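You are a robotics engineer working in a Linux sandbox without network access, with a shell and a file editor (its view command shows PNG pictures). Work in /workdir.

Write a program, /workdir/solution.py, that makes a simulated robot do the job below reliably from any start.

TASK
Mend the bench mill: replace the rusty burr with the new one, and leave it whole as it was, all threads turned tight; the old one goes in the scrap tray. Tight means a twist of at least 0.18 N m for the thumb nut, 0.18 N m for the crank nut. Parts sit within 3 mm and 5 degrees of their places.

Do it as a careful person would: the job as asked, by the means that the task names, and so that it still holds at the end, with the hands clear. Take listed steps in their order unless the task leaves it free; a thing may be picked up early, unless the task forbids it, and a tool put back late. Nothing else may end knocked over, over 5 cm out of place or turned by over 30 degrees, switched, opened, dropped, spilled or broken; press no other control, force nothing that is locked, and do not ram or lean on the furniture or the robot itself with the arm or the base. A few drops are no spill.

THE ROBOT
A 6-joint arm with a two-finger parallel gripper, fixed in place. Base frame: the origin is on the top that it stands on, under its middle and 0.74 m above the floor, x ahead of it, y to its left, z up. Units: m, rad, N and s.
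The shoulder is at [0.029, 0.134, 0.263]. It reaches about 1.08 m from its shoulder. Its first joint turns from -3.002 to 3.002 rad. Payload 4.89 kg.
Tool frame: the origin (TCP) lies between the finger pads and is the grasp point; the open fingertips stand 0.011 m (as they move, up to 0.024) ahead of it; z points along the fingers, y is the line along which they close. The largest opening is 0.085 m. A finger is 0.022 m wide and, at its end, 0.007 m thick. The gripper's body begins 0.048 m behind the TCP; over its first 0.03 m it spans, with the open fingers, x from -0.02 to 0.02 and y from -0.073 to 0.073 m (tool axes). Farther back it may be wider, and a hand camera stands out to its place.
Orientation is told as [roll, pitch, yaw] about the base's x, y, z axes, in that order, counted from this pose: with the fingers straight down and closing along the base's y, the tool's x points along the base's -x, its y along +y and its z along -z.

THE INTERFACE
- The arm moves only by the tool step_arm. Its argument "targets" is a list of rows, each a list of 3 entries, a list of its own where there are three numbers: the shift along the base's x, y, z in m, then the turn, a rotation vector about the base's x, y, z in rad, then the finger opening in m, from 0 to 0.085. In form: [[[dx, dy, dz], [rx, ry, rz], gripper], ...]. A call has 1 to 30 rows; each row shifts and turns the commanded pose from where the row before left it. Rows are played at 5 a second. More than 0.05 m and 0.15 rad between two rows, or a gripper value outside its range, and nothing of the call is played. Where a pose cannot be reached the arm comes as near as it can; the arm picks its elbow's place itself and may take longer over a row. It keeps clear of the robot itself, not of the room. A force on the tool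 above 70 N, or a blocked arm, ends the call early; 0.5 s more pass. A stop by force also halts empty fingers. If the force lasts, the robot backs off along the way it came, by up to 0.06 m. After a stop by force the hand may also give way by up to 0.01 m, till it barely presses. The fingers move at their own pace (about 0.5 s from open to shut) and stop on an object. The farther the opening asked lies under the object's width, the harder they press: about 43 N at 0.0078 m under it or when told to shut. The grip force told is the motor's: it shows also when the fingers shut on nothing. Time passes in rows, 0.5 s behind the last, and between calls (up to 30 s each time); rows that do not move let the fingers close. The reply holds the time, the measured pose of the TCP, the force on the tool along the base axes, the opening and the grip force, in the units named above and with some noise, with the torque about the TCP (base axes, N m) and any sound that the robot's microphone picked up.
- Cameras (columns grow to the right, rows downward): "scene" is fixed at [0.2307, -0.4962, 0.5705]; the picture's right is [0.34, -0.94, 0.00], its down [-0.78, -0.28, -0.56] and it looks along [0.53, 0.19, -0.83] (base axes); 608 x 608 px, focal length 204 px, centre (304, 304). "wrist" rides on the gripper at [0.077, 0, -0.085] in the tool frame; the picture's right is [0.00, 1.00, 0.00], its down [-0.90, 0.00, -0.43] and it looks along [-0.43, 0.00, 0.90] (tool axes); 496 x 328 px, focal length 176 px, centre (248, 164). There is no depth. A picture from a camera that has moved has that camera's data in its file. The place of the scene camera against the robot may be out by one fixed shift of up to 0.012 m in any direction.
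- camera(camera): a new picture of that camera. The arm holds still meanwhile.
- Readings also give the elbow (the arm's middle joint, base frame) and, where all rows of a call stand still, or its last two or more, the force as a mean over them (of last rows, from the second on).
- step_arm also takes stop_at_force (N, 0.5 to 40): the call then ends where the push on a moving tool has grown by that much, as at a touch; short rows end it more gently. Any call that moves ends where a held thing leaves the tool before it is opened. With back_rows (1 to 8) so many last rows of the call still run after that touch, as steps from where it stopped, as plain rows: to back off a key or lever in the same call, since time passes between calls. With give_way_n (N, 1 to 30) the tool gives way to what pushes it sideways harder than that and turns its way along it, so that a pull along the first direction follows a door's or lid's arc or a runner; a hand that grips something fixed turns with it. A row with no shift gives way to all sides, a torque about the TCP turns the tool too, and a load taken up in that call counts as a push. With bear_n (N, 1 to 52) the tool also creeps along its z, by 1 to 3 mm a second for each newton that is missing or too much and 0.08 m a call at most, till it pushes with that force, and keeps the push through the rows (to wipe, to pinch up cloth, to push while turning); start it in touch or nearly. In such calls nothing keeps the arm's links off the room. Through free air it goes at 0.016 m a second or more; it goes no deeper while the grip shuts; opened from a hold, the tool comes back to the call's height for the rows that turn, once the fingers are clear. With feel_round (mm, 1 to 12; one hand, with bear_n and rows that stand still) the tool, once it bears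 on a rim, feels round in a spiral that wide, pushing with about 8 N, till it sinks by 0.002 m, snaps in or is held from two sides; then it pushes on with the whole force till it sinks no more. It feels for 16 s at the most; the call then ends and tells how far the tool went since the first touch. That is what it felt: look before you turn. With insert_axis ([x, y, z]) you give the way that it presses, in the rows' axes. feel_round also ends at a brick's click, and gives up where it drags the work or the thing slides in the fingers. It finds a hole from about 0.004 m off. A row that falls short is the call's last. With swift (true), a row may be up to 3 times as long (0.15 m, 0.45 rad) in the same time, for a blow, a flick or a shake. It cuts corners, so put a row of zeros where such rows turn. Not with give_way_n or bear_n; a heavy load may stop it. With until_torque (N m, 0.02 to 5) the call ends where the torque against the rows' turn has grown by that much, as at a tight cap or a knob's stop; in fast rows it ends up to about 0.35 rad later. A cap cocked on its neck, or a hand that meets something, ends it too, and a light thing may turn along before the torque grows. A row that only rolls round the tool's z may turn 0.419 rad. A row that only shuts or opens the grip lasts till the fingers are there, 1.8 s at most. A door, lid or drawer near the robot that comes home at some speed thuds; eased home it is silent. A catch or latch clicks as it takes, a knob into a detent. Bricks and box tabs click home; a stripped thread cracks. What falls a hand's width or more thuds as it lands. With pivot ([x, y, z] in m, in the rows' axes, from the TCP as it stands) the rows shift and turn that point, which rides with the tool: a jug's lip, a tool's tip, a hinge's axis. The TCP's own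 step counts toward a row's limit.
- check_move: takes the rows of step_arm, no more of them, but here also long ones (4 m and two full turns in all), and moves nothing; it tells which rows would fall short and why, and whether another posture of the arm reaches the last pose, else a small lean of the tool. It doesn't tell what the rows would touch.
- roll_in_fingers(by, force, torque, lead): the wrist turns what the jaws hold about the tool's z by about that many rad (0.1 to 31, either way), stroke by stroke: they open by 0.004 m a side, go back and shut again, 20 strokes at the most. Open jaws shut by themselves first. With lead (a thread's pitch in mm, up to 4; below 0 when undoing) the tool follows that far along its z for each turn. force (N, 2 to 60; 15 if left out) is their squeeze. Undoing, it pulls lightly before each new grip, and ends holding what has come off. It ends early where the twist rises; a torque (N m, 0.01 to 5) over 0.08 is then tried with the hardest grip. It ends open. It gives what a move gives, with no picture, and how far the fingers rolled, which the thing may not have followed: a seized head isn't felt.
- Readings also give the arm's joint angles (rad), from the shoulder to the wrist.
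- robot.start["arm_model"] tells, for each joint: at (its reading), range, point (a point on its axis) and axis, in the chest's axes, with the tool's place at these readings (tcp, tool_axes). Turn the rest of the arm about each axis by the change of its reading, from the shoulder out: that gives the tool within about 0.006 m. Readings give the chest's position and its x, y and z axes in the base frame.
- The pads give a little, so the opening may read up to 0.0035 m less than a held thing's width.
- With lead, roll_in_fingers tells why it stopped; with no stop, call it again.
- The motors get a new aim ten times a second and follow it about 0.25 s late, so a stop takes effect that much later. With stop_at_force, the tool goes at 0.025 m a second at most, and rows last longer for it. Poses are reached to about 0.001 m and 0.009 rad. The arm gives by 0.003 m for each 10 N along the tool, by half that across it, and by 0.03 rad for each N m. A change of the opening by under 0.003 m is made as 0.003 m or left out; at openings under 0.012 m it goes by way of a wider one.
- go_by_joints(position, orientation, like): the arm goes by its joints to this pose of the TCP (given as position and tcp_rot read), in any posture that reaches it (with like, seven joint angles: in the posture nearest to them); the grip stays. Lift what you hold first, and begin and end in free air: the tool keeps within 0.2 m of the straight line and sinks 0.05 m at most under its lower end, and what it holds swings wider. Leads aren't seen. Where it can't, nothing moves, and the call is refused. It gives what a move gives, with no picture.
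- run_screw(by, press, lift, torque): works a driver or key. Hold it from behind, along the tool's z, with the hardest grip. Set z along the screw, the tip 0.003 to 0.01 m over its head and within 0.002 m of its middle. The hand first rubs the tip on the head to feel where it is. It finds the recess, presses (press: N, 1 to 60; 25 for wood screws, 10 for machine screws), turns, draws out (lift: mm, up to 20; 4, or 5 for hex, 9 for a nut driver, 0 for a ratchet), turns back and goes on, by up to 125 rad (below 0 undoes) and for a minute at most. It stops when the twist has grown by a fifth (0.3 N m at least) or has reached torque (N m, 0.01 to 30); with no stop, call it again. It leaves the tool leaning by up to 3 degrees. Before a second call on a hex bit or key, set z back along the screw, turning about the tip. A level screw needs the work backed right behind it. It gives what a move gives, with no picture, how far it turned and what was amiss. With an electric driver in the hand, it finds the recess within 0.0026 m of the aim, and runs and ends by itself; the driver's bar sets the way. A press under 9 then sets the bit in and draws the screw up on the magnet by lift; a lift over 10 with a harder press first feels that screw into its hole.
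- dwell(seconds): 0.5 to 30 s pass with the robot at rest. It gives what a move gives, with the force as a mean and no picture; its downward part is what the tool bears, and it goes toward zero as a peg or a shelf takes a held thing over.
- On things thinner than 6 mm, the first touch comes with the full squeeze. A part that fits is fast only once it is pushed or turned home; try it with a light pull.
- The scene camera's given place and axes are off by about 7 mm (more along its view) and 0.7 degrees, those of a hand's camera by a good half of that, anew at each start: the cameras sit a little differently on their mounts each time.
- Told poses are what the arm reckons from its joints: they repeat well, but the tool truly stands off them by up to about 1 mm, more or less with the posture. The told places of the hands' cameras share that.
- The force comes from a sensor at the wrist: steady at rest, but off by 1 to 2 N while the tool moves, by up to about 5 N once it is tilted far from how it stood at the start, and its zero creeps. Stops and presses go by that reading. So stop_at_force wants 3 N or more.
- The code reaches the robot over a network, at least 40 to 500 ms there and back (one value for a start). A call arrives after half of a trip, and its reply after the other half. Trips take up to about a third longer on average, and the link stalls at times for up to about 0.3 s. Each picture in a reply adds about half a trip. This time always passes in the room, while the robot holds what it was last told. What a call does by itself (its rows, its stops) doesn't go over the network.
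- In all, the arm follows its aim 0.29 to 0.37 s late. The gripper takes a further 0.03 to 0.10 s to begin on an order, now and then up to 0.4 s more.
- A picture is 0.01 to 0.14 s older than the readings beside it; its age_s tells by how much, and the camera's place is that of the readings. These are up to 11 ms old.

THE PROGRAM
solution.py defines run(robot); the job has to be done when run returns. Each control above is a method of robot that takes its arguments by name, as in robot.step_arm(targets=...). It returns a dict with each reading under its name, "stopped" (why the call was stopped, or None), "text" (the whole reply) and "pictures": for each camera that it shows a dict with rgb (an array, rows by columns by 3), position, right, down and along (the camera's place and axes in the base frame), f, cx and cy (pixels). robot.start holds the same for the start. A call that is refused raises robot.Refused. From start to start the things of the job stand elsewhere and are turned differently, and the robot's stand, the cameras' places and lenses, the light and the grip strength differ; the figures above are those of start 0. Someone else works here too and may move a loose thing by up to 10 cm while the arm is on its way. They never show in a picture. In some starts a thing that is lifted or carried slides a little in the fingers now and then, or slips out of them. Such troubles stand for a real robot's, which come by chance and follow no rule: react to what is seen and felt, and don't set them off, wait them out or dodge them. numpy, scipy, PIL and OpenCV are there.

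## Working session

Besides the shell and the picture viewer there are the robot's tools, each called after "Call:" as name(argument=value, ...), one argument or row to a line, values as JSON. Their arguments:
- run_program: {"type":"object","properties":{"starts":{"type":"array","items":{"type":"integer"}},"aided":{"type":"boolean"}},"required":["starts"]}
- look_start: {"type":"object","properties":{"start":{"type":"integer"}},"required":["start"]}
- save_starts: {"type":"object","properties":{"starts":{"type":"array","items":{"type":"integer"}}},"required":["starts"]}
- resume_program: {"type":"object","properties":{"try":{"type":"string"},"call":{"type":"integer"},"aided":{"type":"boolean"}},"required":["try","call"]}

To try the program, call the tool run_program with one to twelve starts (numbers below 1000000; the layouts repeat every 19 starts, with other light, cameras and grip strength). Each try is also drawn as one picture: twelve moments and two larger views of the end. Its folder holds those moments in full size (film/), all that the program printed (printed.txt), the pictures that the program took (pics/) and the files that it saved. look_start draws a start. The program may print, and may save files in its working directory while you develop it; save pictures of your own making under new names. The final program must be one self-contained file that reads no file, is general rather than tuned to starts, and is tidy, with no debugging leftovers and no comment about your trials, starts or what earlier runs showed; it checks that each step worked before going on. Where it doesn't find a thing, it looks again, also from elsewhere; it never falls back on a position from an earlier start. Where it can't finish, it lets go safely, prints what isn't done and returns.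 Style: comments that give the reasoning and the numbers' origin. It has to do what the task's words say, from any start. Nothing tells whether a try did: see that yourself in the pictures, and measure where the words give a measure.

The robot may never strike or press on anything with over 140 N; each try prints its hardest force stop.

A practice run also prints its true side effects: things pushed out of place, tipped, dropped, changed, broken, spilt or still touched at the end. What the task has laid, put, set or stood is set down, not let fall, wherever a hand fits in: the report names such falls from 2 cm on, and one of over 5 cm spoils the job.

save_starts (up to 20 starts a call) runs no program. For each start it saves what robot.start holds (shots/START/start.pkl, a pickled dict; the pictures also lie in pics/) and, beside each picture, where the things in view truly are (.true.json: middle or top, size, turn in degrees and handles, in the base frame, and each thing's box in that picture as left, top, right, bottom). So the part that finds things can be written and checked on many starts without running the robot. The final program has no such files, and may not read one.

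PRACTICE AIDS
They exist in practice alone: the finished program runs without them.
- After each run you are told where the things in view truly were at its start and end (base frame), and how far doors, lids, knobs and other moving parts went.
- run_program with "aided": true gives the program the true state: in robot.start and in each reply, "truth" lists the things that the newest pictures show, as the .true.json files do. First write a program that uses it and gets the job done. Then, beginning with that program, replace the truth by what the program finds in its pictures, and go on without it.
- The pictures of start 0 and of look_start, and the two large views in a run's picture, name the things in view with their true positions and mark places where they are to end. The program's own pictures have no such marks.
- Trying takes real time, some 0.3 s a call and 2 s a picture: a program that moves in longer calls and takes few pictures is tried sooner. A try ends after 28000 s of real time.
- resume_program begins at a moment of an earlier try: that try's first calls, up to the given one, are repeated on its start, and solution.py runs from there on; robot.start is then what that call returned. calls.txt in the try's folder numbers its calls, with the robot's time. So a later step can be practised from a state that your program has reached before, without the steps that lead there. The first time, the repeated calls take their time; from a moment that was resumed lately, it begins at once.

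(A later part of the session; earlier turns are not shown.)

```bash
cd /workdir; sed -n 421,915p sol/40_job.py
```

```text
                for margin, heights in maps.items():
                    overlap = -min(self.clearance(part, heights, pose, yaw, foot) + 0.002, 0)
                    tight = not part.stray and self.cramped(part, heights, pose, yaw) or not self.arm_clear(heights, point, yaw, lean)
                    if overlap < 0.04:
                        options.append((cost + 50 * overlap + 0.5 * tight - 5 * margin, yaw, lean))
        for yaw, lean in dict.fromkeys(option[1:] for option in sorted(options)):
            part.lean = lean
            if arm.reaches(self.grip_point(part, pose, yaw, foot), yaw, lean):
                return yaw
        raise Trouble(f"the hand has no room at the {part.name}")

    def arm_clear(self, heights, position, yaw, lean):
        points = self.arm.underside(position, yaw, lean)
        return np.all(points[:, 2] > heights[self.bench.cells(points)])

    def tipping_poses(self, part, pose, heights):
        """Two tool poses, to grip a tipped part and to set it down up to a quarter turn nearer upright, or None.

        The hand leans by 50 degrees to one side and 40 to the other, where its camera comes near the table.
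        """
        arm, height = self.arm, part.handle_height
        turn = min(abs(part.tilt), np.pi / 2)
        leans = 0.55 * turn, -0.45 * turn
        # The fingertips end just past the handle, shifted so that their lower corner clears the table.
        past = height / 4
        corner = height - past * np.cos(leans[0]) - 0.011 * np.sin(leans[0])
        offset = [min(corner - 0.0015, 0) / np.sin(leans[0]), 0, finger_tip(part.width) - past]
        yaws = [pose[2] + part.hinge + np.pi * (part.tilt < 0)] if part.on_side else np.radians(np.arange(0, 360, 15))
        yaws = [arm.wound(yaw, pose) for yaw in yaws]
        for yaw in sorted(yaws, key=lambda yaw: max(self.overswing(pose, yaw, lean) for lean in leans)):
            poses = [(np.append(pose[:2], z) + attitude(yaw, lean).apply(offset), yaw, lean)
                     for z, lean in zip((height, max(height, 0.013)), leans)]
            if (all(self.arm_clear(heights, *end) and self.headroom(heights, *end, part.open) > -0.004 for end in poses)
                    and all(arm.reaches(*end) for end in poses)):
                return poses
        return None

    def bare_places(self, part, room):
        """The places within reach that have room round them, the best first."""
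        arm, bench = self.arm, self.bench
        places = bench.places[room[bench.cells(bench.places)] > 0]
        places = places[np.linalg.norm(places - arm.pivot, axis=1) < REACH + 0.09]       # lower down it reaches farther
        # Near the table's edge, a part that slips would be lost.
        cost = (np.linalg.norm(places - arm.aim[:2], axis=1) + 3 * self.overswing(places) + 1.5 * bench.overhung(places)
                + 2 * np.maximum(0.14 - bench.to_edge[bench.cells(places)], 0))
        for other in self.parts:        # a leaning hand needs room at the new burr, and may need it at a lost part
            if other is not part and (other.where == "lost" or other is self.new_burr and other.where == "table"):
                cost += 5 * (np.linalg.norm(places - other.pose[:2], axis=1) < 0.14)
        return places[np.argsort(cost)]

    def free_spot(self, part):
        """A bare place nearby for the held part, with room to take it up again, and the tool's yaw there.

        Where room is short the margins shrink, and in the end any place will do where the hand can let go.
        """
        arm, bench = self.arm, self.bench
        corners = np.vstack([solid.corners for solid in part.solids])
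        ample = 0.04 if part.stray and part is self.crank else 0.015        # its next grip is at its other end
        for margin, spare in ((0.02, ample), (0.01, 0.01), (0.005, 0.0)):
            heights = self.heights(margin)
            room = bench.depth(bench.bare & (heights == 0))
            for place in self.bare_places(part, room - 1.5 * margin):
                yaws = arm.swing(place) + np.radians(np.arange(-120, 61 if part.stroke and not part.tilt else 121, 30))
                for yaw in sorted(yaws, key=lambda yaw: abs(yaw - arm.yaw) + 9 * self.overswing(place, yaw, part.lean)):
                    pose, point = np.append(place, yaw - part.turn), self.grip_point(part, place, yaw)
                    if (room[bench.cells(placed(corners, pose))].min() > spare
                            and self.clearance(part, heights, place, yaw) > -0.008
                            and self.arm_clear(heights, point, yaw, part.lean)
                            and not (spare and self.cramped(part, heights, place, yaw))
                            and not (spare and part.tilt and not self.tipping_poses(part, pose, heights))
                            and arm.reaches(point, yaw, part.lean)):
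                        return place, yaw
        raise Trouble(f"there is no room to put the {part.name} down")

    # ------------------------------------------------------------ picking up and setting down

    def grasp(self, part):
        self.arm.jaws(part.shut)
        if not part.least <= self.arm.width <= part.most:
            self.lose(part, "is not where the fingers shut")

    def lower_fingers(self, part, foot):
        """Down round a part by feel, in case it has been moved since it was seen."""
        slack = 0.012 if part.stray else 0.003      # resting on the mill's foot, 10 mm up, they still get a grip
        if self.feel_to(foot + part.above) and self.arm.position[2] > foot + part.above + slack:
            self.balk(f"the fingers met something on the way down to the {part.name}")

    def take(self, part, yaw, floor=0.0):
        """Grip a part that lies at its known pose."""
        self.arm.grip = part.open
        point = self.grip_point(part, part.pose, yaw, floor)
        self.travel(point, point[2] + 0.05, yaw, part.lean)
        part.where = "lost"     # unless the grip succeeds
        self.lower_fingers(part, floor)
        self.grasp(part)
        part.where, part.turn = "hand", self.arm.yaw - part.pose[2]

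    def pick(self, part):
        """Take up a part from the table, after a close look at where it is now."""
        arm = self.arm
        for _ in range(4):
            self.retrieve(part)
            yaw = self.choose_grip(part, part.pose)
            arm.grip = WIDE if part.lean else min(part.open + 0.01, WIDE)
            self.travel(self.grip_point(part, part.pose, yaw), part.above + 0.06, yaw, part.lean)
            expected, pose = part.pose, self.spot(part, arm.look())
            part.pose = expected if pose is None else pose
            turned = wrap(part.pose[2] + part.facing - yaw, np.pi) if part.long else 0.0
            if pose is None or np.linalg.norm(pose[:2] - expected[:2]) > 0.008:
                part.where = "lost"
            if part.where == "lost" or abs(turned) > 0.15:
                continue
            self.take(part, yaw + turned)
            if not self.cramped(part, self.heights(0.0), pose, yaw):
                break
            self.park(part)
        else:
            raise Trouble(f"the {part.name} does not stay in its place")
        if part.stroke:     # flat pads centre a thing one way only, so a nut is gripped crosswise too
            arm.play([(STILL, STILL, part.open)] + arm.roll(np.pi / 2, part.open))
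            self.grasp(part)

    def set_down(self, part, place, yaw, floor=0.0):
        """Lower the held part until it rests, and only then let go."""
        arm = self.arm
        point = self.grip_point(part, place, yaw, floor)
        self.travel(point, point[2] + 0.045, yaw, part.lean)
        # A part that was taken up aslant is pressed level. Any may have slid by up to the pads' overlap with it.
        # The fingertips may land first, which makes a hard touch, so the pace is half the usual.
        if not self.feel_to(floor, 12 if part.prop else 3, 0.0015) or arm.position[2] > point[2] + 0.018:
            self.bench.places = self.bench.places[np.linalg.norm(self.bench.places - place[:2], axis=1) > 0.06]
            self.balk(f"the place for the {part.name} is not clear")
        arm.jaws(part.open)
        part.pose = np.append(place[:2], arm.yaw - part.turn)
        part.rest()
        self.go_height(point[2] + 0.05)

    def park(self, part):
        self.set_down(part, *self.free_spot(part))

    def tip_over(self, part, first, last):
        """Grip a tipped part with the hand leaning one way, and set it down leaning the other."""
        arm, lift = self.arm, 0.04 * UP
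        arm.grip = part.open
        self.travel(first[0], first[0][2] + lift[2], *first[1:])
        self.feel_to(first[0][2])
        self.grasp(part)
        self.go((first[0] + lift, *first[1:]), (last[0] + lift, *last[1:]))
        self.feel_to(0.01, 3)
        arm.jaws(part.open)
        self.go_height(arm.aim[2] + lift[2])

    def retrieve(self, part):
        """Get a lost part to stand upright on the table, with room for its usual grip."""
        for _ in range(8):
            if part.where != "lost":
                return
            sure, floor = self.find(part), self.floor_at(part.pose)
            poses = sure and part.tilt and not floor and self.tipping_poses(part, part.pose, self.heights(0.01))
            if poses:
                self.tip_over(part, *poses)
            elif not sure or part.tilt or floor or self.hemmed_in(part.axis_pose()):
                self.take(part, self.choose_grip(part, part.pose, floor), floor)
                if self.feel_to(self.arm.aim[2] + 0.02, 14):
                    part.where = "lost"
                    self.balk("what the fingers hold does not come up")
                self.park(part)
            else:
                part.rest()
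        raise Trouble(f"the {part.name} does not stay upright")

    # ------------------------------------------------------------ work at the mill

    def seat_yaw(self, part):
        """The tool's yaw at a part's seat; for a nut, the middle of its strokes."""
        if part.lean:
            if self.burr_yaw is None:
                self.burr_yaw = self.choose_grip(part, self.mill, part.seat[2], mill=False) - self.mill[2]
            return self.arm.wound(self.mill[2] + self.burr_yaw, self.mill)
        period = np.pi / 4 if part is self.crank_nut else np.pi     # the nuts have eight flats
        return self.arm.wound(self.mill[2] + (part.facing or 0.0), placed(part.seat, self.mill), period)

    def hover(self, part):
        """Measure the mill from over a part's seat, with an empty hand.

        The same view serves when the part comes off and goes on, so its errors cancel.
        """
        arm = self.arm
        for _ in range(4):
            yaw = self.seat_yaw(part)
            arm.grip = WIDE
            self.travel(placed(part.seat, self.mill), HOVER, yaw, part.lean)
            pose, agreement = fit([arm.look()], self.mill_solids(), self.mill, (4, 3, 2, 1.5))
            if agreement < 0.6:
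                self.find_mill()
                continue
            moved, self.mill = gap(pose, self.mill), pose
            if moved < 0.006:
                if part.mill is None or gap(pose, part.mill) > 0.0008:      # less than that is noise
                    part.mill = pose
                return yaw
        raise Trouble("the mill does not stay in its place")

    def reach_in(self, part, yaw):
        """Put the open fingers round a part that sits on the mill."""
        self.arm.grip = part.open
        point = self.grip_point(part, placed(part.seat, part.mill), yaw)
        self.go((np.append(point[:2], HOVER), yaw, part.lean))
        self.lower_fingers(part, part.seat[2])

    def lift_off(self, part):
        """Draw a part straight up off its post, stopping if it catches."""
        clear = (0.118 if part in self.thumb_nuts else 0.18) + part.above
        if self.feel_to(min(clear, self.arm.aim[2] + 0.03), 14):
            part.where = "mill"
            raise Trouble(f"the {part.name} does not come off")
        self.go_height(clear + 0.01)

    def feel_axis(self, nut, low):
        """Centre the hand on a nut: jaws that shut off-centre are pushed sideways."""
        arm = self.arm
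        for _ in range(3):
            worst = 0.0
            for yaw in (low + np.pi / 2, low):
                arm.play([(STILL, STILL, nut.open)] + arm.roll(yaw - arm.yaw + 1e-6, nut.open))
                free = arm.force
                self.grasp(nut)
                closing = np.append(heading(yaw + np.pi / 2), 0)
                push = (arm.force - free) @ closing
                axis = arm.position + closing * push / PADS
                worst = max(worst, abs(push))
                arm.play([(STILL, STILL, nut.open), (closing * ((axis - arm.aim) @ closing), STILL, nut.open)])
            if worst < 4:
                break
        nut.seat[:2] = relative(arm.aim, nut.mill)[:2]

    def regrip(self, nut, yaw, z):
        """Rows that open, turn back to a yaw at a height, and shut again."""
        arm, loose = self.arm, nut.width + 0.008
        return ([(STILL, STILL, loose), ((z - arm.aim[2]) * UP, STILL, loose)] + arm.roll(yaw - arm.yaw + 1e-6, loose)
                + [(STILL, STILL, loose), (STILL, STILL, nut.shut)])

    def on_thread(self, nut, zero):
        """Whether a gripped nut holds against a 3 mm lift, which then takes 5 to 8 N."""
        self.arm.play([(0.003 * UP, STILL, nut.shut)])
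        return self.arm.force[2] - zero < -3

    def unscrew(self, nut, low):
        arm = self.arm
        zero, lead, foot = arm.force[2], PITCH * nut.stroke / (2 * np.pi), nut.seat[2]
        for _ in range(int(12 * 2 * np.pi / nut.stroke)):      # twelve turns would clear any stud
            stopped = arm.play(self.regrip(nut, low, foot + nut.above) + [(lead / 2 * UP, STILL, nut.shut)]
                               + arm.roll(nut.stroke, nut.shut) + [(lead / 2 * UP, STILL, nut.shut)])
            if stopped or abs(arm.width - nut.width) > 0.004:
                raise Trouble(f"the fingers lost the {nut.name}")
            if self.on_thread(nut, zero):
                foot = min(foot + lead, nut.start + 0.002)
            elif foot < nut.start - 0.002:      # free so early, it sits higher than it was gripped
                arm.play([(-0.003 * UP, STILL, nut.shut)])
                foot = nut.start
            elif not self.feel_to(arm.aim[2] + 0.006, 6):
                return
        raise Trouble(f"the {nut.name} does not come undone")

    def insert(self, part, point, yaw, foot):
        """Lower the held part at a point until its foot is at that height, feeling round if it catches."""
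        arm, depth, slack = self.arm, foot + part.above, 0.002
        self.travel(point, arm.aim[2], yaw, part.lean)
        for offset in [np.zeros(2)] + [0.0012 * heading(yaw + turn) for turn in (0, np.pi, np.pi / 2, -np.pi / 2)]:
            if offset.any():
                self.go_height(arm.position[2] + 0.005)
                self.go((np.append(point[:2] + offset, arm.aim[2]), yaw, part.lean))
            if not self.feel_to(depth - 0.005) or arm.position[2] < depth - 0.004:
                break
            if arm.position[2] > depth + slack and not part.lean:
                arm.play([(STILL, STILL, part.shut)] * 3, bear_n=6, feel_round=3)
                self.check_hold()
            if abs(arm.position[2] - depth) <= slack:
                return
        raise Trouble(f"the {part.name} does not go home")

    def screw_down(self, nut, high):
        """Run a nut down its thread until it resists, and tighten it."""
        arm = self.arm
        lead, foot, turns = PITCH * nut.stroke / (2 * np.pi), arm.aim[2] - nut.above, 0.0
        while turns < 10:
            engaged = nut.where == "mill"
            arm.play(self.regrip(nut, high, foot + nut.above)[:-1])
            zero_force, zero_twist = arm.force[2], arm.twist
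            # Until the thread has taken, the nut is pressed down by 1 mm, about 3 N.
            stopped = arm.play([(STILL, STILL, nut.shut), (-(lead / 2 if engaged else 0.001) * UP, STILL, nut.shut)]
                               + arm.roll(-nut.stroke, nut.shut, 0.3), until_torque=0.1)
            if abs(arm.width - nut.width) > 0.004:
                self.check_hold()
                raise Trouble(f"the fingers lost the {nut.name}")
            turns += (high - arm.yaw) / (2 * np.pi)
            if stopped and self.tighten(nut, high, zero_twist):
                nut.where = "mill"
                if turns < 4:       # from the thread's start to the seat is over five turns
                    raise Trouble(f"the {nut.name} jams on its thread")
                return
            if engaged:
                foot = max(foot - lead, nut.seat[2])
            elif self.on_thread(nut, zero_force):
                nut.where, turns = "mill", nut.stroke / (2 * np.pi)
            elif turns > 2.5:
                break
        raise Trouble(f"the {nut.name} does not run down its thread")

    def tighten(self, nut, high, zero):
        """Turn on in small steps; on its seat the twist grows by about 0.03 N m with each. True once tight."""
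        arm = self.arm
        for _ in range(40):
            if arm.yaw < high - nut.stroke:
                arm.play(self.regrip(nut, high, nut.seat[2] + nut.above)[:-1])
                zero = arm.twist
                self.grasp(nut)
            arm.play([(STILL, -0.05 * UP, nut.shut)])
            if arm.twist - zero > TIGHT:
                arm.jaws(nut.shut)
                if arm.twist - zero > TIGHT - 0.04:     # a second reading rules out a chance peak
                    return True
        return False

    def release(self, part):
        self.arm.jaws(part.open)
        part.where = "mill"
        self.go_height(HOVER)

    # ------------------------------------------------------------ the steps

    def take_off(self, part):
        """Get a part off the mill and onto the table; the rusty burr stays in the hand."""
        arm = self.arm
        if part.where == "mill":
            yaw = self.hover(part)
            if part.stroke:
                low = yaw - part.stroke / 2
                self.reach_in(part, low + np.pi / 2)
                self.feel_axis(part, low)
                self.unscrew(part, low)
            else:
                self.reach_in(part, yaw)
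                if part.home is None and part is not self.crank:    # that sags once its nut is off
                    seat = np.append(placed(part.seat, part.mill)[:2], part.mill[2])
                    part.home = relative(self.see_between_fingers(part, seat, part.seat[2]), part.mill)
                self.grasp(part)
            part.where, part.turn = "hand", arm.yaw - part.mill[2]
            self.lift_off(part)
        if part.where == "hand" and part is not self.old_burr:
            self.park(part)
        self.retrieve(part)

    def scrap(self, burr):
        if self.scrap_in_tray() and burr.where in ("tray", "lost"):
            burr.where = "tray"
            return
        if burr.where == "tray":
            burr.where = "lost"
        self.take_off(burr)
        if burr.where != "hand":
            self.pick(burr)
        self.set_down(burr, self.tray, self.choose_grip(burr, self.tray, 0.03), TRAY.top)
        burr.where = "tray"
        if not self.scrap_in_tray():
            raise Trouble("the rusty burr is not in the tray")

    def put_on(self, part):
        arm = self.arm
        self.take_off(part)     # a try that failed may have left it askew on the mill
        yaw = self.hover(part)
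        self.pick(part)
        goal = np.append(placed(part.home[:2], part.mill), part.mill[2] + part.home[2])
        if part.long:
            yaw = arm.wound(goal[2] + part.turn, goal)
        self.travel(self.grip_point(part, goal, yaw), 0.195 + part.above, yaw, part.lean)
        seen = self.see_between_fingers(part, goal, arm.position[2] - part.above)
        point = arm.position[:2] + goal[:2] - seen[:2]
        yaw += wrap(arm.rotation.as_euler("xyz")[2] - arm.yaw) + wrap(goal[2] - seen[2])
        self.insert(part, point, yaw, part.seat[2])
        self.release(part)

    def screw_on(self, nut):
        arm = self.arm
        self.take_off(nut)      # after a failed try the thread is begun afresh
        high = self.hover(nut) + nut.stroke / 2
        axis = placed(nut.seat, nut.mill)[:2]
        self.pick(nut)
        self.travel(axis, nut.start + nut.above + 0.022, high)
        seen = self.see_between_fingers(nut, np.append(axis, 0), arm.position[2] - nut.above)
        if np.linalg.norm(seen[:2] - arm.position[:2]) > 0.002:
            raise Trouble(f"the {nut.name} has slid off the hand's axis")
        self.insert(nut, axis, high, nut.start)
        if np.linalg.norm(arm.position[:2] - axis) > 0.0012:
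            self.feel_axis(nut, high - np.pi / 2)
        self.screw_down(nut, high)
        self.release(nut)

    def crank_error(self):
        """How far the crank stands turned from where it was, seen along its arm."""
        self.hover(self.crank)
        guesses = self.crank.mill + np.radians([0, -5, 5, -10, 10])[:, None] * UP
        pose, _ = best_fit([self.arm.look()], raised(CRANK, self.crank.seat[2]), guesses, (4, 3, 2, 1.5))
        return wrap(pose[2] - self.crank.mill[2])

    def fit_crank(self):
        """Tightening drags the crank along, so it is set ahead by that much."""
        self.crank.home = np.append(self.crank_nut.seat[:2], np.radians(1.5))
        for attempt in range(5):
            if attempt:
                self.persist(self.take_off, self.crank_nut)
            self.persist(self.put_on, self.crank)
            self.persist(self.screw_on, self.crank_nut)
            error = self.persist(self.crank_error)
            if abs(error) < np.radians(4):      # 5 degrees are allowed, and the picture may be off by one
                return
            self.crank.home[2] -= error / 3      # the drag varies from try to try
        raise Trouble("the crank does not stay in its old direction")

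    def recover(self):
        """Get the hand up and empty, whatever state a step left it in."""
        arm, part = self.arm, self.held()
        if not part:
            arm.jaws(min(arm.width + 0.014, WIDE))
        if arm.aim[2] < HOVER - 0.005:
            self.feel_to(arm.aim[2] + 0.03, 15)
            self.go_height(max(arm.aim[2], HOVER))
        if part:
            self.park(part)

    def persist(self, step, *parts):
        """Try a step up to eight times. Each try starts from what is seen then."""
        for attempt in range(8):
            self.attempt = attempt
            try:
                if attempt:
                    self.recover()
                return step(*parts)
            except (Trouble, self.arm.robot.Refused) as trouble:
                print(f"Trouble: {trouble}.")
        raise Trouble("eight tries at a step failed")

    def strip(self):
        """Take the stack off. A part that is lost may lie under the hopper, so the rest comes off first."""
        for part in self.stack:
            try:
                self.persist(self.take_off, part)
            except Trouble:
                if part.where != "lost":
                    raise
        for part in self.stack:
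            self.persist(self.take_off, part)

    def rebuild(self):
        self.persist(self.scrap, self.old_burr)
        self.new_burr.mill, self.new_burr.home = self.old_burr.mill, self.old_burr.home
        self.persist(self.put_on, self.new_burr)
        self.persist(self.put_on, self.hopper)
        for nut in self.thumb_nuts[::-1]:
            self.persist(self.screw_on, nut)
        self.fit_crank()
        self.persist(self.scrap, self.old_burr)     # a last look that it is still there

    def mend(self):
        self.persist(self.survey)
        self.strip()
        try:
            self.rebuild()
        except Trouble:     # something may have fallen into the works
            self.persist(self.recover)
            self.strip()
            self.rebuild()

    def withdraw(self):
        """Leave the hand empty and high up, with the shoulder swung back from the table."""
        if self.held():
            self.recover()
        self.travel(self.arm.pivot + [0.52, 0], SURVEY, 0.0)

    def undone(self):
        wanted = [(part, "tray" if part is self.old_burr else "mill") for part in self.parts]
        return ", ".join(f"{part.name}: {part.where}, not {place}" for part, place in wanted if part.where != place)


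def run(robot):
    job = Job(robot)
    try:
        job.mend()
        print("The mill has its new burr and is whole again; the rusty burr is in the tray.")
    except Trouble as trouble:
        print(f"The job is not done: {trouble}. {job.undone()}")
    try:
        job.persist(job.withdraw)
    except Trouble:
        print("The hand could not be taken clear.")
```

```bash
cd /workdir; cat sol/25_models.py sol/30_arm.py
```

```text
# ---------------------------------------------------------------- the things
# Sizes are those of the mill's parts, as measured with the calibrated hand camera.

WIDE = 0.085            # the largest opening
STUD = 0.072            # the two studs stand this far along u from the spindle
KNOB = 0.085            # and the crank's knob this far along v

BODY = [block(0.0897, 0.0537, 0.068, 0.076, "top"), block(0.1037, 0.0655, 0.0, 0.01, "outline")]
POSTS = [disc(0.006, 0.076, 0.178)] + [disc(0.006, 0.076, 0.116, u=u) for u in (-STUD, STUD)]

# Each part stands on z = 0 with its axis at u = v = 0.
THUMB_NUT, CRANK_NUT = ([disc(bore, 0.016, 0.016, "hole"), disc(0.0125, 0.0057, 0.016, "outline"),
                         disc(0.0075, 0.0, 0.0057, "flank"), disc(bore, 0.0, 0.0, "hole")] for bore in (0.003, 0.004))
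CRANK = [disc(0.012, 0.008, 0.037, v=KNOB), disc(0.004, 0.012, 0.012, "hole"), disc(0.011, 0.0, 0.012, "outline"),
         block(0.0068, 0.042, 0.0, 0.006, "outline", v=0.045)]
HOPPER = [disc(0.01, 0.036, 0.05), block(0.034, 0.004, 0.036, 0.042), disc(0.0345, 0.042, 0.042, "hole"),
          disc(0.0383, 0.03, 0.042), block(0.088, 0.0298, 0.0, 0.006, "outline")]
TRAY = block(0.067, 0.052, 0.0, 0.004)      # its floor
CUP = disc(0.033, 0.0, 0.04)
BURR = [disc(0.02, 0.022, 0.022, "bore"), disc(0.0249, 0.0, 0.022, "polished"), disc(0.017, 0.0, 0.0, "bore")]

# Marks are (colour, points); a search looks for all of them together.
DECK_MARKS = [("pale", lattice(np.linspace(-0.08, 0.08, 5), [-0.046, 0.046], [0.076]))]
BARE_MARKS = [("table", np.vstack([lattice([-0.13, 0.13], [-0.04, 0, 0.04], [0]),
                                   lattice([-0.07, 0, 0.07], [-0.09, 0.09], [0])]))]
HOPPER_MARKS = [("copper", circle(0.03, 0.04)), ("dark", lattice([-0.08, -0.05, 0.05, 0.08], [-0.02, 0.02], [0.006]))]
CRANK_MARKS = [("blue", lattice([0], np.arange(0.025, 0.07, 0.005), [0.006])),
               ("copper", circle(0.004, 0.032, v=KNOB, count=4))]
BURR_MARKS = [("grey", circle(0.0222, 0.022, count=24)), ("green", circle(0.011, 0.022, count=8)),
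              ("green", circle(0.033, 0.022)), ("table", circle(0.045, 0.01))]
RUST_MARKS = [("copper", circle(0.0222, 0.022, count=24)), ("table", circle(0.045, 0.01))]
CUP_MARKS = [("white", np.vstack([circle(0.024, 0.038), circle(0.012, 0.038, count=8)])),
             ("clean table", circle(0.046, 0.038))]
TRAY_MARKS = [("red", lattice(np.linspace(-0.062, 0.062, 6), np.linspace(-0.047, 0.047, 5), [0.018]))]
TRAY_FLOOR = lattice(np.linspace(-0.05, 0.05, 35), np.linspace(-0.035, 0.035, 25), [0.012])
TRAY_YAWS = np.radians(np.arange(0, 180, 10))


def nut_marks(colour):
    return [(colour, circle(0.008, 0.012, count=8)), ("not " + colour, circle(0.022, 0.01))]


def raised(solids, z):
    return [solid.moved(z * UP) for solid in solids]


def finger_tip(opening):
    """From the TCP to the fingers' ends, which swing forward as they shut."""
    return np.interp(opening, [0.026, 0.05, 0.076, 0.085], [0.0237, 0.0208, 0.0142, 0.0107])


class Part:
    """A part of the mill. It is on the "mill", in the "hand", on the "table", in the "tray" or "lost".

    It is modelled either as standing, with the grip that its seat needs, or as a stray that has been dropped.
    """

    def __init__(self, name, solids, marks, seat, width, above, handle, lean=0.0, facing=None, tilts=(), hinge=0.0,
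                 stroke=None, start=None):
        self.name = name
        self.upright = solids, marks, above, lean       # the TCP's height over its foot when gripped; the hand's lean
        self.seat = np.array(seat, float)       # its foot's place in the mill's frame
        self.width = width                      # across the jaws
        self.length = np.ptp(np.vstack([solid.corners for solid in solids]), axis=0).max()
        self.handle = np.array(handle, float)   # a round place by which a stray can be gripped from any side
        self.facing = facing                    # the tool's yaw against its own; None if it is round
        self.tilts = np.radians([0, *tilts])    # the ways in which it can come to rest
        self.hinge = hinge                      # the direction, from u, in which it tips
        self.stroke = stroke                    # a nut: how far the hand has room to turn it at a time
        self.start = start                      # a nut: its foot's height where the thread begins
        self.where = "mill"
        self.pose = None                        # where it lies, or was last seen
        self.slipped = False                    # whether it fell from the hand when it was last lost
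        self.turn = 0.0                         # the tool's yaw against its own in the present grip
        self.mill = None                        # the mill's pose as measured from over the seat
        self.home = None                        # its pose in that frame, as the gripping hand saw it
        self.stand()

    long = property(lambda self: self.facing is not None)
    on_side = property(lambda self: 0 < abs(self.tilt) < 3)
    shut = property(lambda self: self.least - 0.006)    # well under its width, for the full squeeze

    def stand(self):
        self.stray, self.tilt, self.prop = False, 0.0, 0.0
        self.solids, self.marks, self.above, self.lean = self.upright
        self.open = min(self.width + 0.015, WIDE)
        self.least, self.most = self.width - 0.004, self.width + 0.004      # the jaws may read 3.5 mm off
        self.aside = 0.005      # times the lean's sine: how far the TCP stands off, for the pads to meet it

    def lie(self, tilt=0.0, prop=0.0):
        """Model it as a stray, tipped so far or propped up so high, with its origin on the floor under its handle."""
        self.stand()
        self.stray, self.tilt, self.prop = True, tilt, prop
        turn = Rotation.from_rotvec(tilt * np.append(heading(self.hinge + np.pi / 2), 0))
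        handle = turn.apply(self.handle)
        shift = np.append(-handle[:2], prop - min(turn.apply(solid.corners)[:, 2].min() for solid in self.solids))
        self.solids, self.handle_height = [solid.moved(shift, turn) for solid in self.solids], handle[2] + shift[2]
        if self.long:
            self.marks = [(colour, turn.apply(points) + shift) for colour, points in self.marks]
            self.open = min(self.open + 0.014, WIDE)    # room for the knob end to end
        elif self.on_side and not self.stroke:      # a burr is then no ring but a blob, like a nut at any tilt
            self.marks = [(self.marks[0][0], circle(0.007, 0.04, count=8))] + 3 * self.marks[-1:]
        self.least, self.most = self.width / 2, self.open - 0.003
        # The fingertips go 12 mm past the handle, or to 5 mm over the floor, of which a lean takes 2.5.
        self.above = max(self.handle_height - 0.012, 0.005) + finger_tip(self.width)
        self.aside = finger_tip(self.width) - 0.005

    def axis_pose(self):
        """The pose of an upright part's axis."""
        return np.append(placed(-self.handle[:2] * self.stray, self.pose), self.pose[2])

    def rest(self):
        """It lies on the table. Unless it was upright, how it lies has to be seen anew."""
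        self.where, self.pose = "lost" if self.tilt or self.prop else "table", self.axis_pose()
        self.stand()


@cache
def hand_shape(opening):
    """Points that fill the hand's convex pieces in the tool frame: two fingers, palm, side box, camera, wrist."""
    tip, half = finger_tip(opening), opening / 2
    stations = [-0.08, tip - 0.05, tip - 0.02]      # the fingers grow stouter from 20 mm behind their ends
    sections = [0.02, 0.02, 0.012], [0.01, half - 0.004, half], [0.07, half + 0.032, half + 0.009]
    finger = []
    for z in span(-0.08, tip):
        side, inner, outer = (np.interp(z, stations, section) for section in sections)
        finger.append(lattice(span(-side, side), span(inner, outer), [z]))
    return [np.vstack(finger), np.vstack(finger) * [1, -1, 1],
            lattice(span(-0.02, 0.025), span(-0.04, 0.04), [-0.048, -0.08]),
            lattice(span(-0.055, -0.035), span(-0.025, 0.025), [-0.083, -0.12]),
            lattice(span(0.05, 0.1), span(-0.025, 0.025), [-0.083, -0.115]),
            np.vstack([circle(0.04 if z > -0.17 else 0.062, z, count=32) for z in span(-0.09, -0.27, 0.02)])]


def attitude(yaw, lean):
    """The tool's turn from fingers-down: leaning its body toward `yaw`, the camera uppermost."""
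    return Rotation.from_euler("xyz", [0, lean, yaw])


def from_tool(points, position, turn):
    return turn.apply(points * [-1, 1, -1]) + position


class Bench:
    """Where the table top is bare, and how high things on it may stand.

    Space through which any picture shows the top is empty; all else counts as filled.
    It is carved in 10 mm columns, and kept in finer cells for the sake of the things whose shape is known.
    """
    CELL = 0.0025

    def __init__(self, far_views, near_views, centre):
        ticks, levels = np.arange(-0.7, 0.7, 4 * self.CELL), np.arange(0, 0.3, 0.015)
        self.corner = centre + ticks[0] - 1.5 * self.CELL
        space = lattice(centre[0] + ticks, centre[1] + ticks, levels).reshape(len(ticks), len(ticks), -1, 3)
        self.places = space[::2, ::2, 0, :2].reshape(-1, 2)     # those to try for putting things down

        def carve(views):
            empty = np.zeros(space.shape[:3], bool)
            for view in views:
                pixels = view.project(space).reshape(len(ticks), -1, 2)
                table, tray = (view.sample(view.maps[name], pixels).reshape(empty.shape) > 0.9 for name in ("table", "red"))
                empty |= table | tray & (levels > 0.025)
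            return empty.repeat(4, 0).repeat(4, 1)

        empty = carve(near_views)
        self.bare = empty[..., 0].copy()        # a far view may also see in under what overhangs
        empty |= carve(far_views)
        self.inside = np.zeros(self.bare.shape, np.uint8)
        paint(self.inside, cv2.boxPoints(cv2.minAreaRect(cv2.findNonZero(empty[..., 0].astype(np.uint8)))), 1)
        self.to_edge = self.depth(self.inside)
        self.fixed = (np.where(empty.any(2), levels[empty.argmax(2)], 0.3) * (self.to_edge > 0.015)).astype(np.float32)

    def depth(self, region):
        """How far each cell lies within a region."""
        return cv2.distanceTransform(region.astype(np.uint8), cv2.DIST_L2, 5) * self.CELL

    def cells(self, points):
        index = np.round((points[..., :2] - self.corner) / self.CELL).astype(int)
        return tuple(np.moveaxis(np.clip(index, 0, len(self.bare) - 1), -1, 0))

    def is_open(self, place):
        """Whether a place is on the table and not under something tall."""
        return self.inside[self.cells(place)] and self.fixed[self.cells(place)] < 0.05

    def overhung(self, places):
        """How far places lie within 0.14 m of something tall, which may lean out beyond its mapped heights."""
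        return np.maximum(0.14 - self.depth(self.fixed < 0.1)[self.cells(places)], 0)

    def footprint(self, solid, pose):
        mask = np.zeros(self.bare.shape, np.uint8)
        paint(mask, ((placed(solid.corners, pose)[:, :2] - self.corner) / self.CELL)[:, ::-1], 0)
        return mask > 0

    def forget(self, solid, pose):
        """Take a known thing, and the fringe that it hid, out of the fixed heights."""
        self.fixed[self.depth(~self.footprint(solid, pose)) < 0.03] = 0

    def heights(self, things, margin):
        """The fixed heights with these (solids, pose) added, all widened by a margin."""
        heights = self.fixed.copy()
        for solids, pose in things:
            for solid in solids:
                heights[self.footprint(solid, pose) & (heights < solid.top)] = solid.top
        radius = int(round(margin / self.CELL))
        return cv2.dilate(heights, cv2.getStructuringElement(cv2.MORPH_ELLIPSE, (2 * radius + 1,) * 2))

# ---------------------------------------------------------------- the arm

# The arm's lengths are those of its model.
UPPER, FORE = 0.425, 0.392
WRIST = 0.242           # from the TCP back to the wrist's cross joint
ASIDE = 0.134           # the upper arm and the wrist run so far to the left of the first joint
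CRUISE = 0.31           # the TCP passes over everything on the table at this height


class Arm:
    """Rows shift the commanded pose, so that is tracked here; a stop sets it to the measured one."""

    def __init__(self, robot):
        self.robot, self.now = robot, robot.start
        self.grip = min(WIDE, self.now["width"])
        self.pivot = np.array(self.now["arm_model"]["point"][0][:2])
        self.shoulder = np.array([0, ASIDE, self.now["chest position"][2]])     # in the arm's own plane
        # The camera is rigid on the hand. Placing it by the TCP's reading keeps sight and touch in one frame.
        picture = self.now["pictures"]["wrist"]
        axes = Rotation.from_matrix(np.array([picture["right"], picture["down"], picture["along"]]).T)
        self.eye = self.rotation.inv().apply(picture["position"] - self.position), self.rotation.inv() * axes
        self.mount = np.zeros(6)
        self.resync()

    position = property(lambda self: np.array(self.now["position"], float))
    rotation = property(lambda self: Rotation.from_euler("xyz", self.now["tcp_rot"]))
    force = property(lambda self: np.array(self.now["contact_force"], float))
    twist = property(lambda self: self.now["moment"][2])
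    width = property(lambda self: self.now["width"])

    def resync(self):
        self.aim, self.turn = self.position, self.rotation
        joints, (_, self.lean, yaw) = self.now["joint angles"], self.now["tcp_rot"]
        wound = joints[0] - joints[-1]      # tells how many times round the yaw is
        self.yaw = wound + wrap(yaw - wound)

    def swing(self, place, yaw=0.0, lean=0.0):
        """The first joint's angle for a tool pose."""
        x, y = np.moveaxis(place[..., :2] + WRIST * np.sin(lean) * heading(yaw) - self.pivot, -1, 0)
        return np.arctan2(y, x) - np.arcsin(ASIDE / np.maximum(np.hypot(x, y), ASIDE))

    def wrist_joint(self, position, yaw, lean):
        """The arm's plane as a pose, and in it the first wrist joint, 0.1 nearer the base than the cross joint."""
        swing = self.swing(position, yaw, lean)
        back = attitude(yaw - swing, lean).apply(UP)
        inward = np.cross(back, [0, 1, 0])
        tool = placed(position - np.append(self.pivot, 0), (0, 0, -swing))
        return np.append(self.pivot, swing), tool + WRIST * back + 0.1 * inward / np.linalg.norm(inward)

    def underside(self, position, yaw, lean):
        """Points under the links. The wrist comes low as the tool leans, the rest as the arm stretches."""
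        plane, joint = self.wrist_joint(position, yaw, lean)
        ahead, _, rise = joint - self.shoulder
        far = np.hypot(ahead, rise)
        slope = np.arctan2(rise, ahead) + np.arccos(min((far ** 2 + UPPER ** 2 - FORE ** 2) / (2 * far * UPPER), 1))
        elbow = self.shoulder + UPPER * np.array([np.cos(slope), 0, np.sin(slope)])
        # The links are about 0.1 thick. The shoulder's own sweep cannot be helped, so that end is left out.
        links = np.vstack([np.linspace(self.shoulder, elbow, 25)[10:], np.linspace(elbow, joint, 25) - [0, ASIDE, 0]])
        links = (links[:, None] + lattice([0], span(-0.05, 0.05), [-0.05])).reshape(-1, 3)
        points = placed(np.vstack([links, joint + lattice(span(-0.055, 0.055), span(-0.19, 0.06), [-0.06])]), plane)
        return points[np.linalg.norm(points[:, :2] - self.pivot, axis=1) > 0.2]     # nearer in stands the robot itself

    def drawn_in(self, position, yaw, lean):
        """This pose, or one so much nearer the base that the arm stays 20 mm short of straight."""
        plane, joint = self.wrist_joint(position, yaw, lean)
        ahead, _, rise = joint - self.shoulder
        excess = ahead - np.sqrt((UPPER + FORE - 0.02) ** 2 - rise ** 2)
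        return position - max(excess, 0) * np.append(heading(plane[2]), 0), yaw, lean

    def wound(self, yaw, place, period=2 * np.pi):
        """Of the yaws that serve alike, the one nearest the middle of the last joint's range."""
        middle = self.swing(place)
        return middle + wrap(yaw - middle, period)

    def play(self, rows, **options):
        """Play rows of (shift, turn, opening). True if a touch or the like ended them early."""
        steps = np.array([np.concatenate(row[:2]) for row in rows])
        # The robot rounds each row to 0.1 mm; rounding the running sum keeps that from adding up.
        steps = np.diff(np.cumsum(steps, 0).round(4), axis=0, prepend=0).round(4)
        targets = [[step[:3].tolist(), step[3:].tolist(), round(float(row[2]), 4)] for step, row in zip(steps, rows)]
        for first in range(0, len(targets), 30):
            batch = targets[first:first + 30]
            self.now = self.robot.step_arm(targets=batch, **options)
            self.grip = batch[-1][2]
            if self.now["stopped"] or "bear_n" in options:
                self.resync()
                return bool(self.now["stopped"])
            for shift, turn, _ in batch:
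                self.aim, self.turn = self.aim + shift, Rotation.from_rotvec(turn) * self.turn
                self.yaw += turn[2]
        return False

    def line(self, start, end, pace, spin=0.135):
        """Rows from one (position, yaw, lean) to another, within a row's limits of 0.05 m and 0.15 rad."""
        shift = end[0] - start[0]
        count = int(np.ceil(max(np.linalg.norm(shift) / pace, np.hypot(end[1] - start[1], end[2] - start[2]) / spin, 1)))
        turns = [attitude(*angles) for angles in np.linspace(start[1:], end[1:], count + 1)]
        return [(shift / count, (after * before.inv()).as_rotvec(), self.grip) for before, after in zip(turns, turns[1:])]

    def move(self, *stations, pace=0.045, **options):
        """Go through (position, yaw, lean) stations in straight lines."""
        here = (self.aim, self.yaw, self.lean)
        rows = []
        for station in stations:
            rows += self.line(here, station, pace)
            here = station
        # A stop leaves the commanded pose a little askew; the first row takes that out.
        askew = attitude(self.yaw, self.lean) * self.turn.inv()
        rows[0] = (rows[0][0], (Rotation.from_rotvec(rows[0][1]) * askew).as_rotvec(), self.grip)
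        if askew.magnitude() > 0.012:
            rows[:1] = [(rows[0][0] / 2, rows[0][1] / 2, self.grip)] * 2
        if self.play(rows, **options):
            return True
        self.yaw, self.lean = here[1:]
        return False

    def roll(self, angle, grip, pace=0.4):
        """Rows that only roll the upright tool; such rows may turn 0.419 rad."""
        count = int(np.ceil(abs(angle) / pace))
        return [(STILL, UP * angle / count, grip) for _ in range(count)]

    def jaws(self, opening):
        self.play([(STILL, STILL, opening)])

    def reaches(self, position, yaw, lean):
        """Whether the arm gets there, by way of a point high above, without meeting itself."""
        above = np.append(position[:2], max(CRUISE, position[2]))
        rows = self.line((self.aim, self.yaw, self.lean), (above, yaw, lean), 1.0, 1.0) + [(position - above, STILL, self.grip)]
        return "would fall short" not in self.robot.check_move(targets=[[a.tolist(), b.tolist(), c] for a, b, c in rows])

    def look(self):
        """A picture from the hand, with the hand itself masked out."""
        hand = [from_tool(piece, self.position, self.rotation) for piece in hand_shape(round(self.width, 3))[:3]]
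        return View(self.robot.camera(camera="wrist")["pictures"]["wrist"], self.position + self.rotation.apply(self.eye[0]),
                    (self.rotation * self.eye[1]).as_matrix(), self.mount, hand)
```

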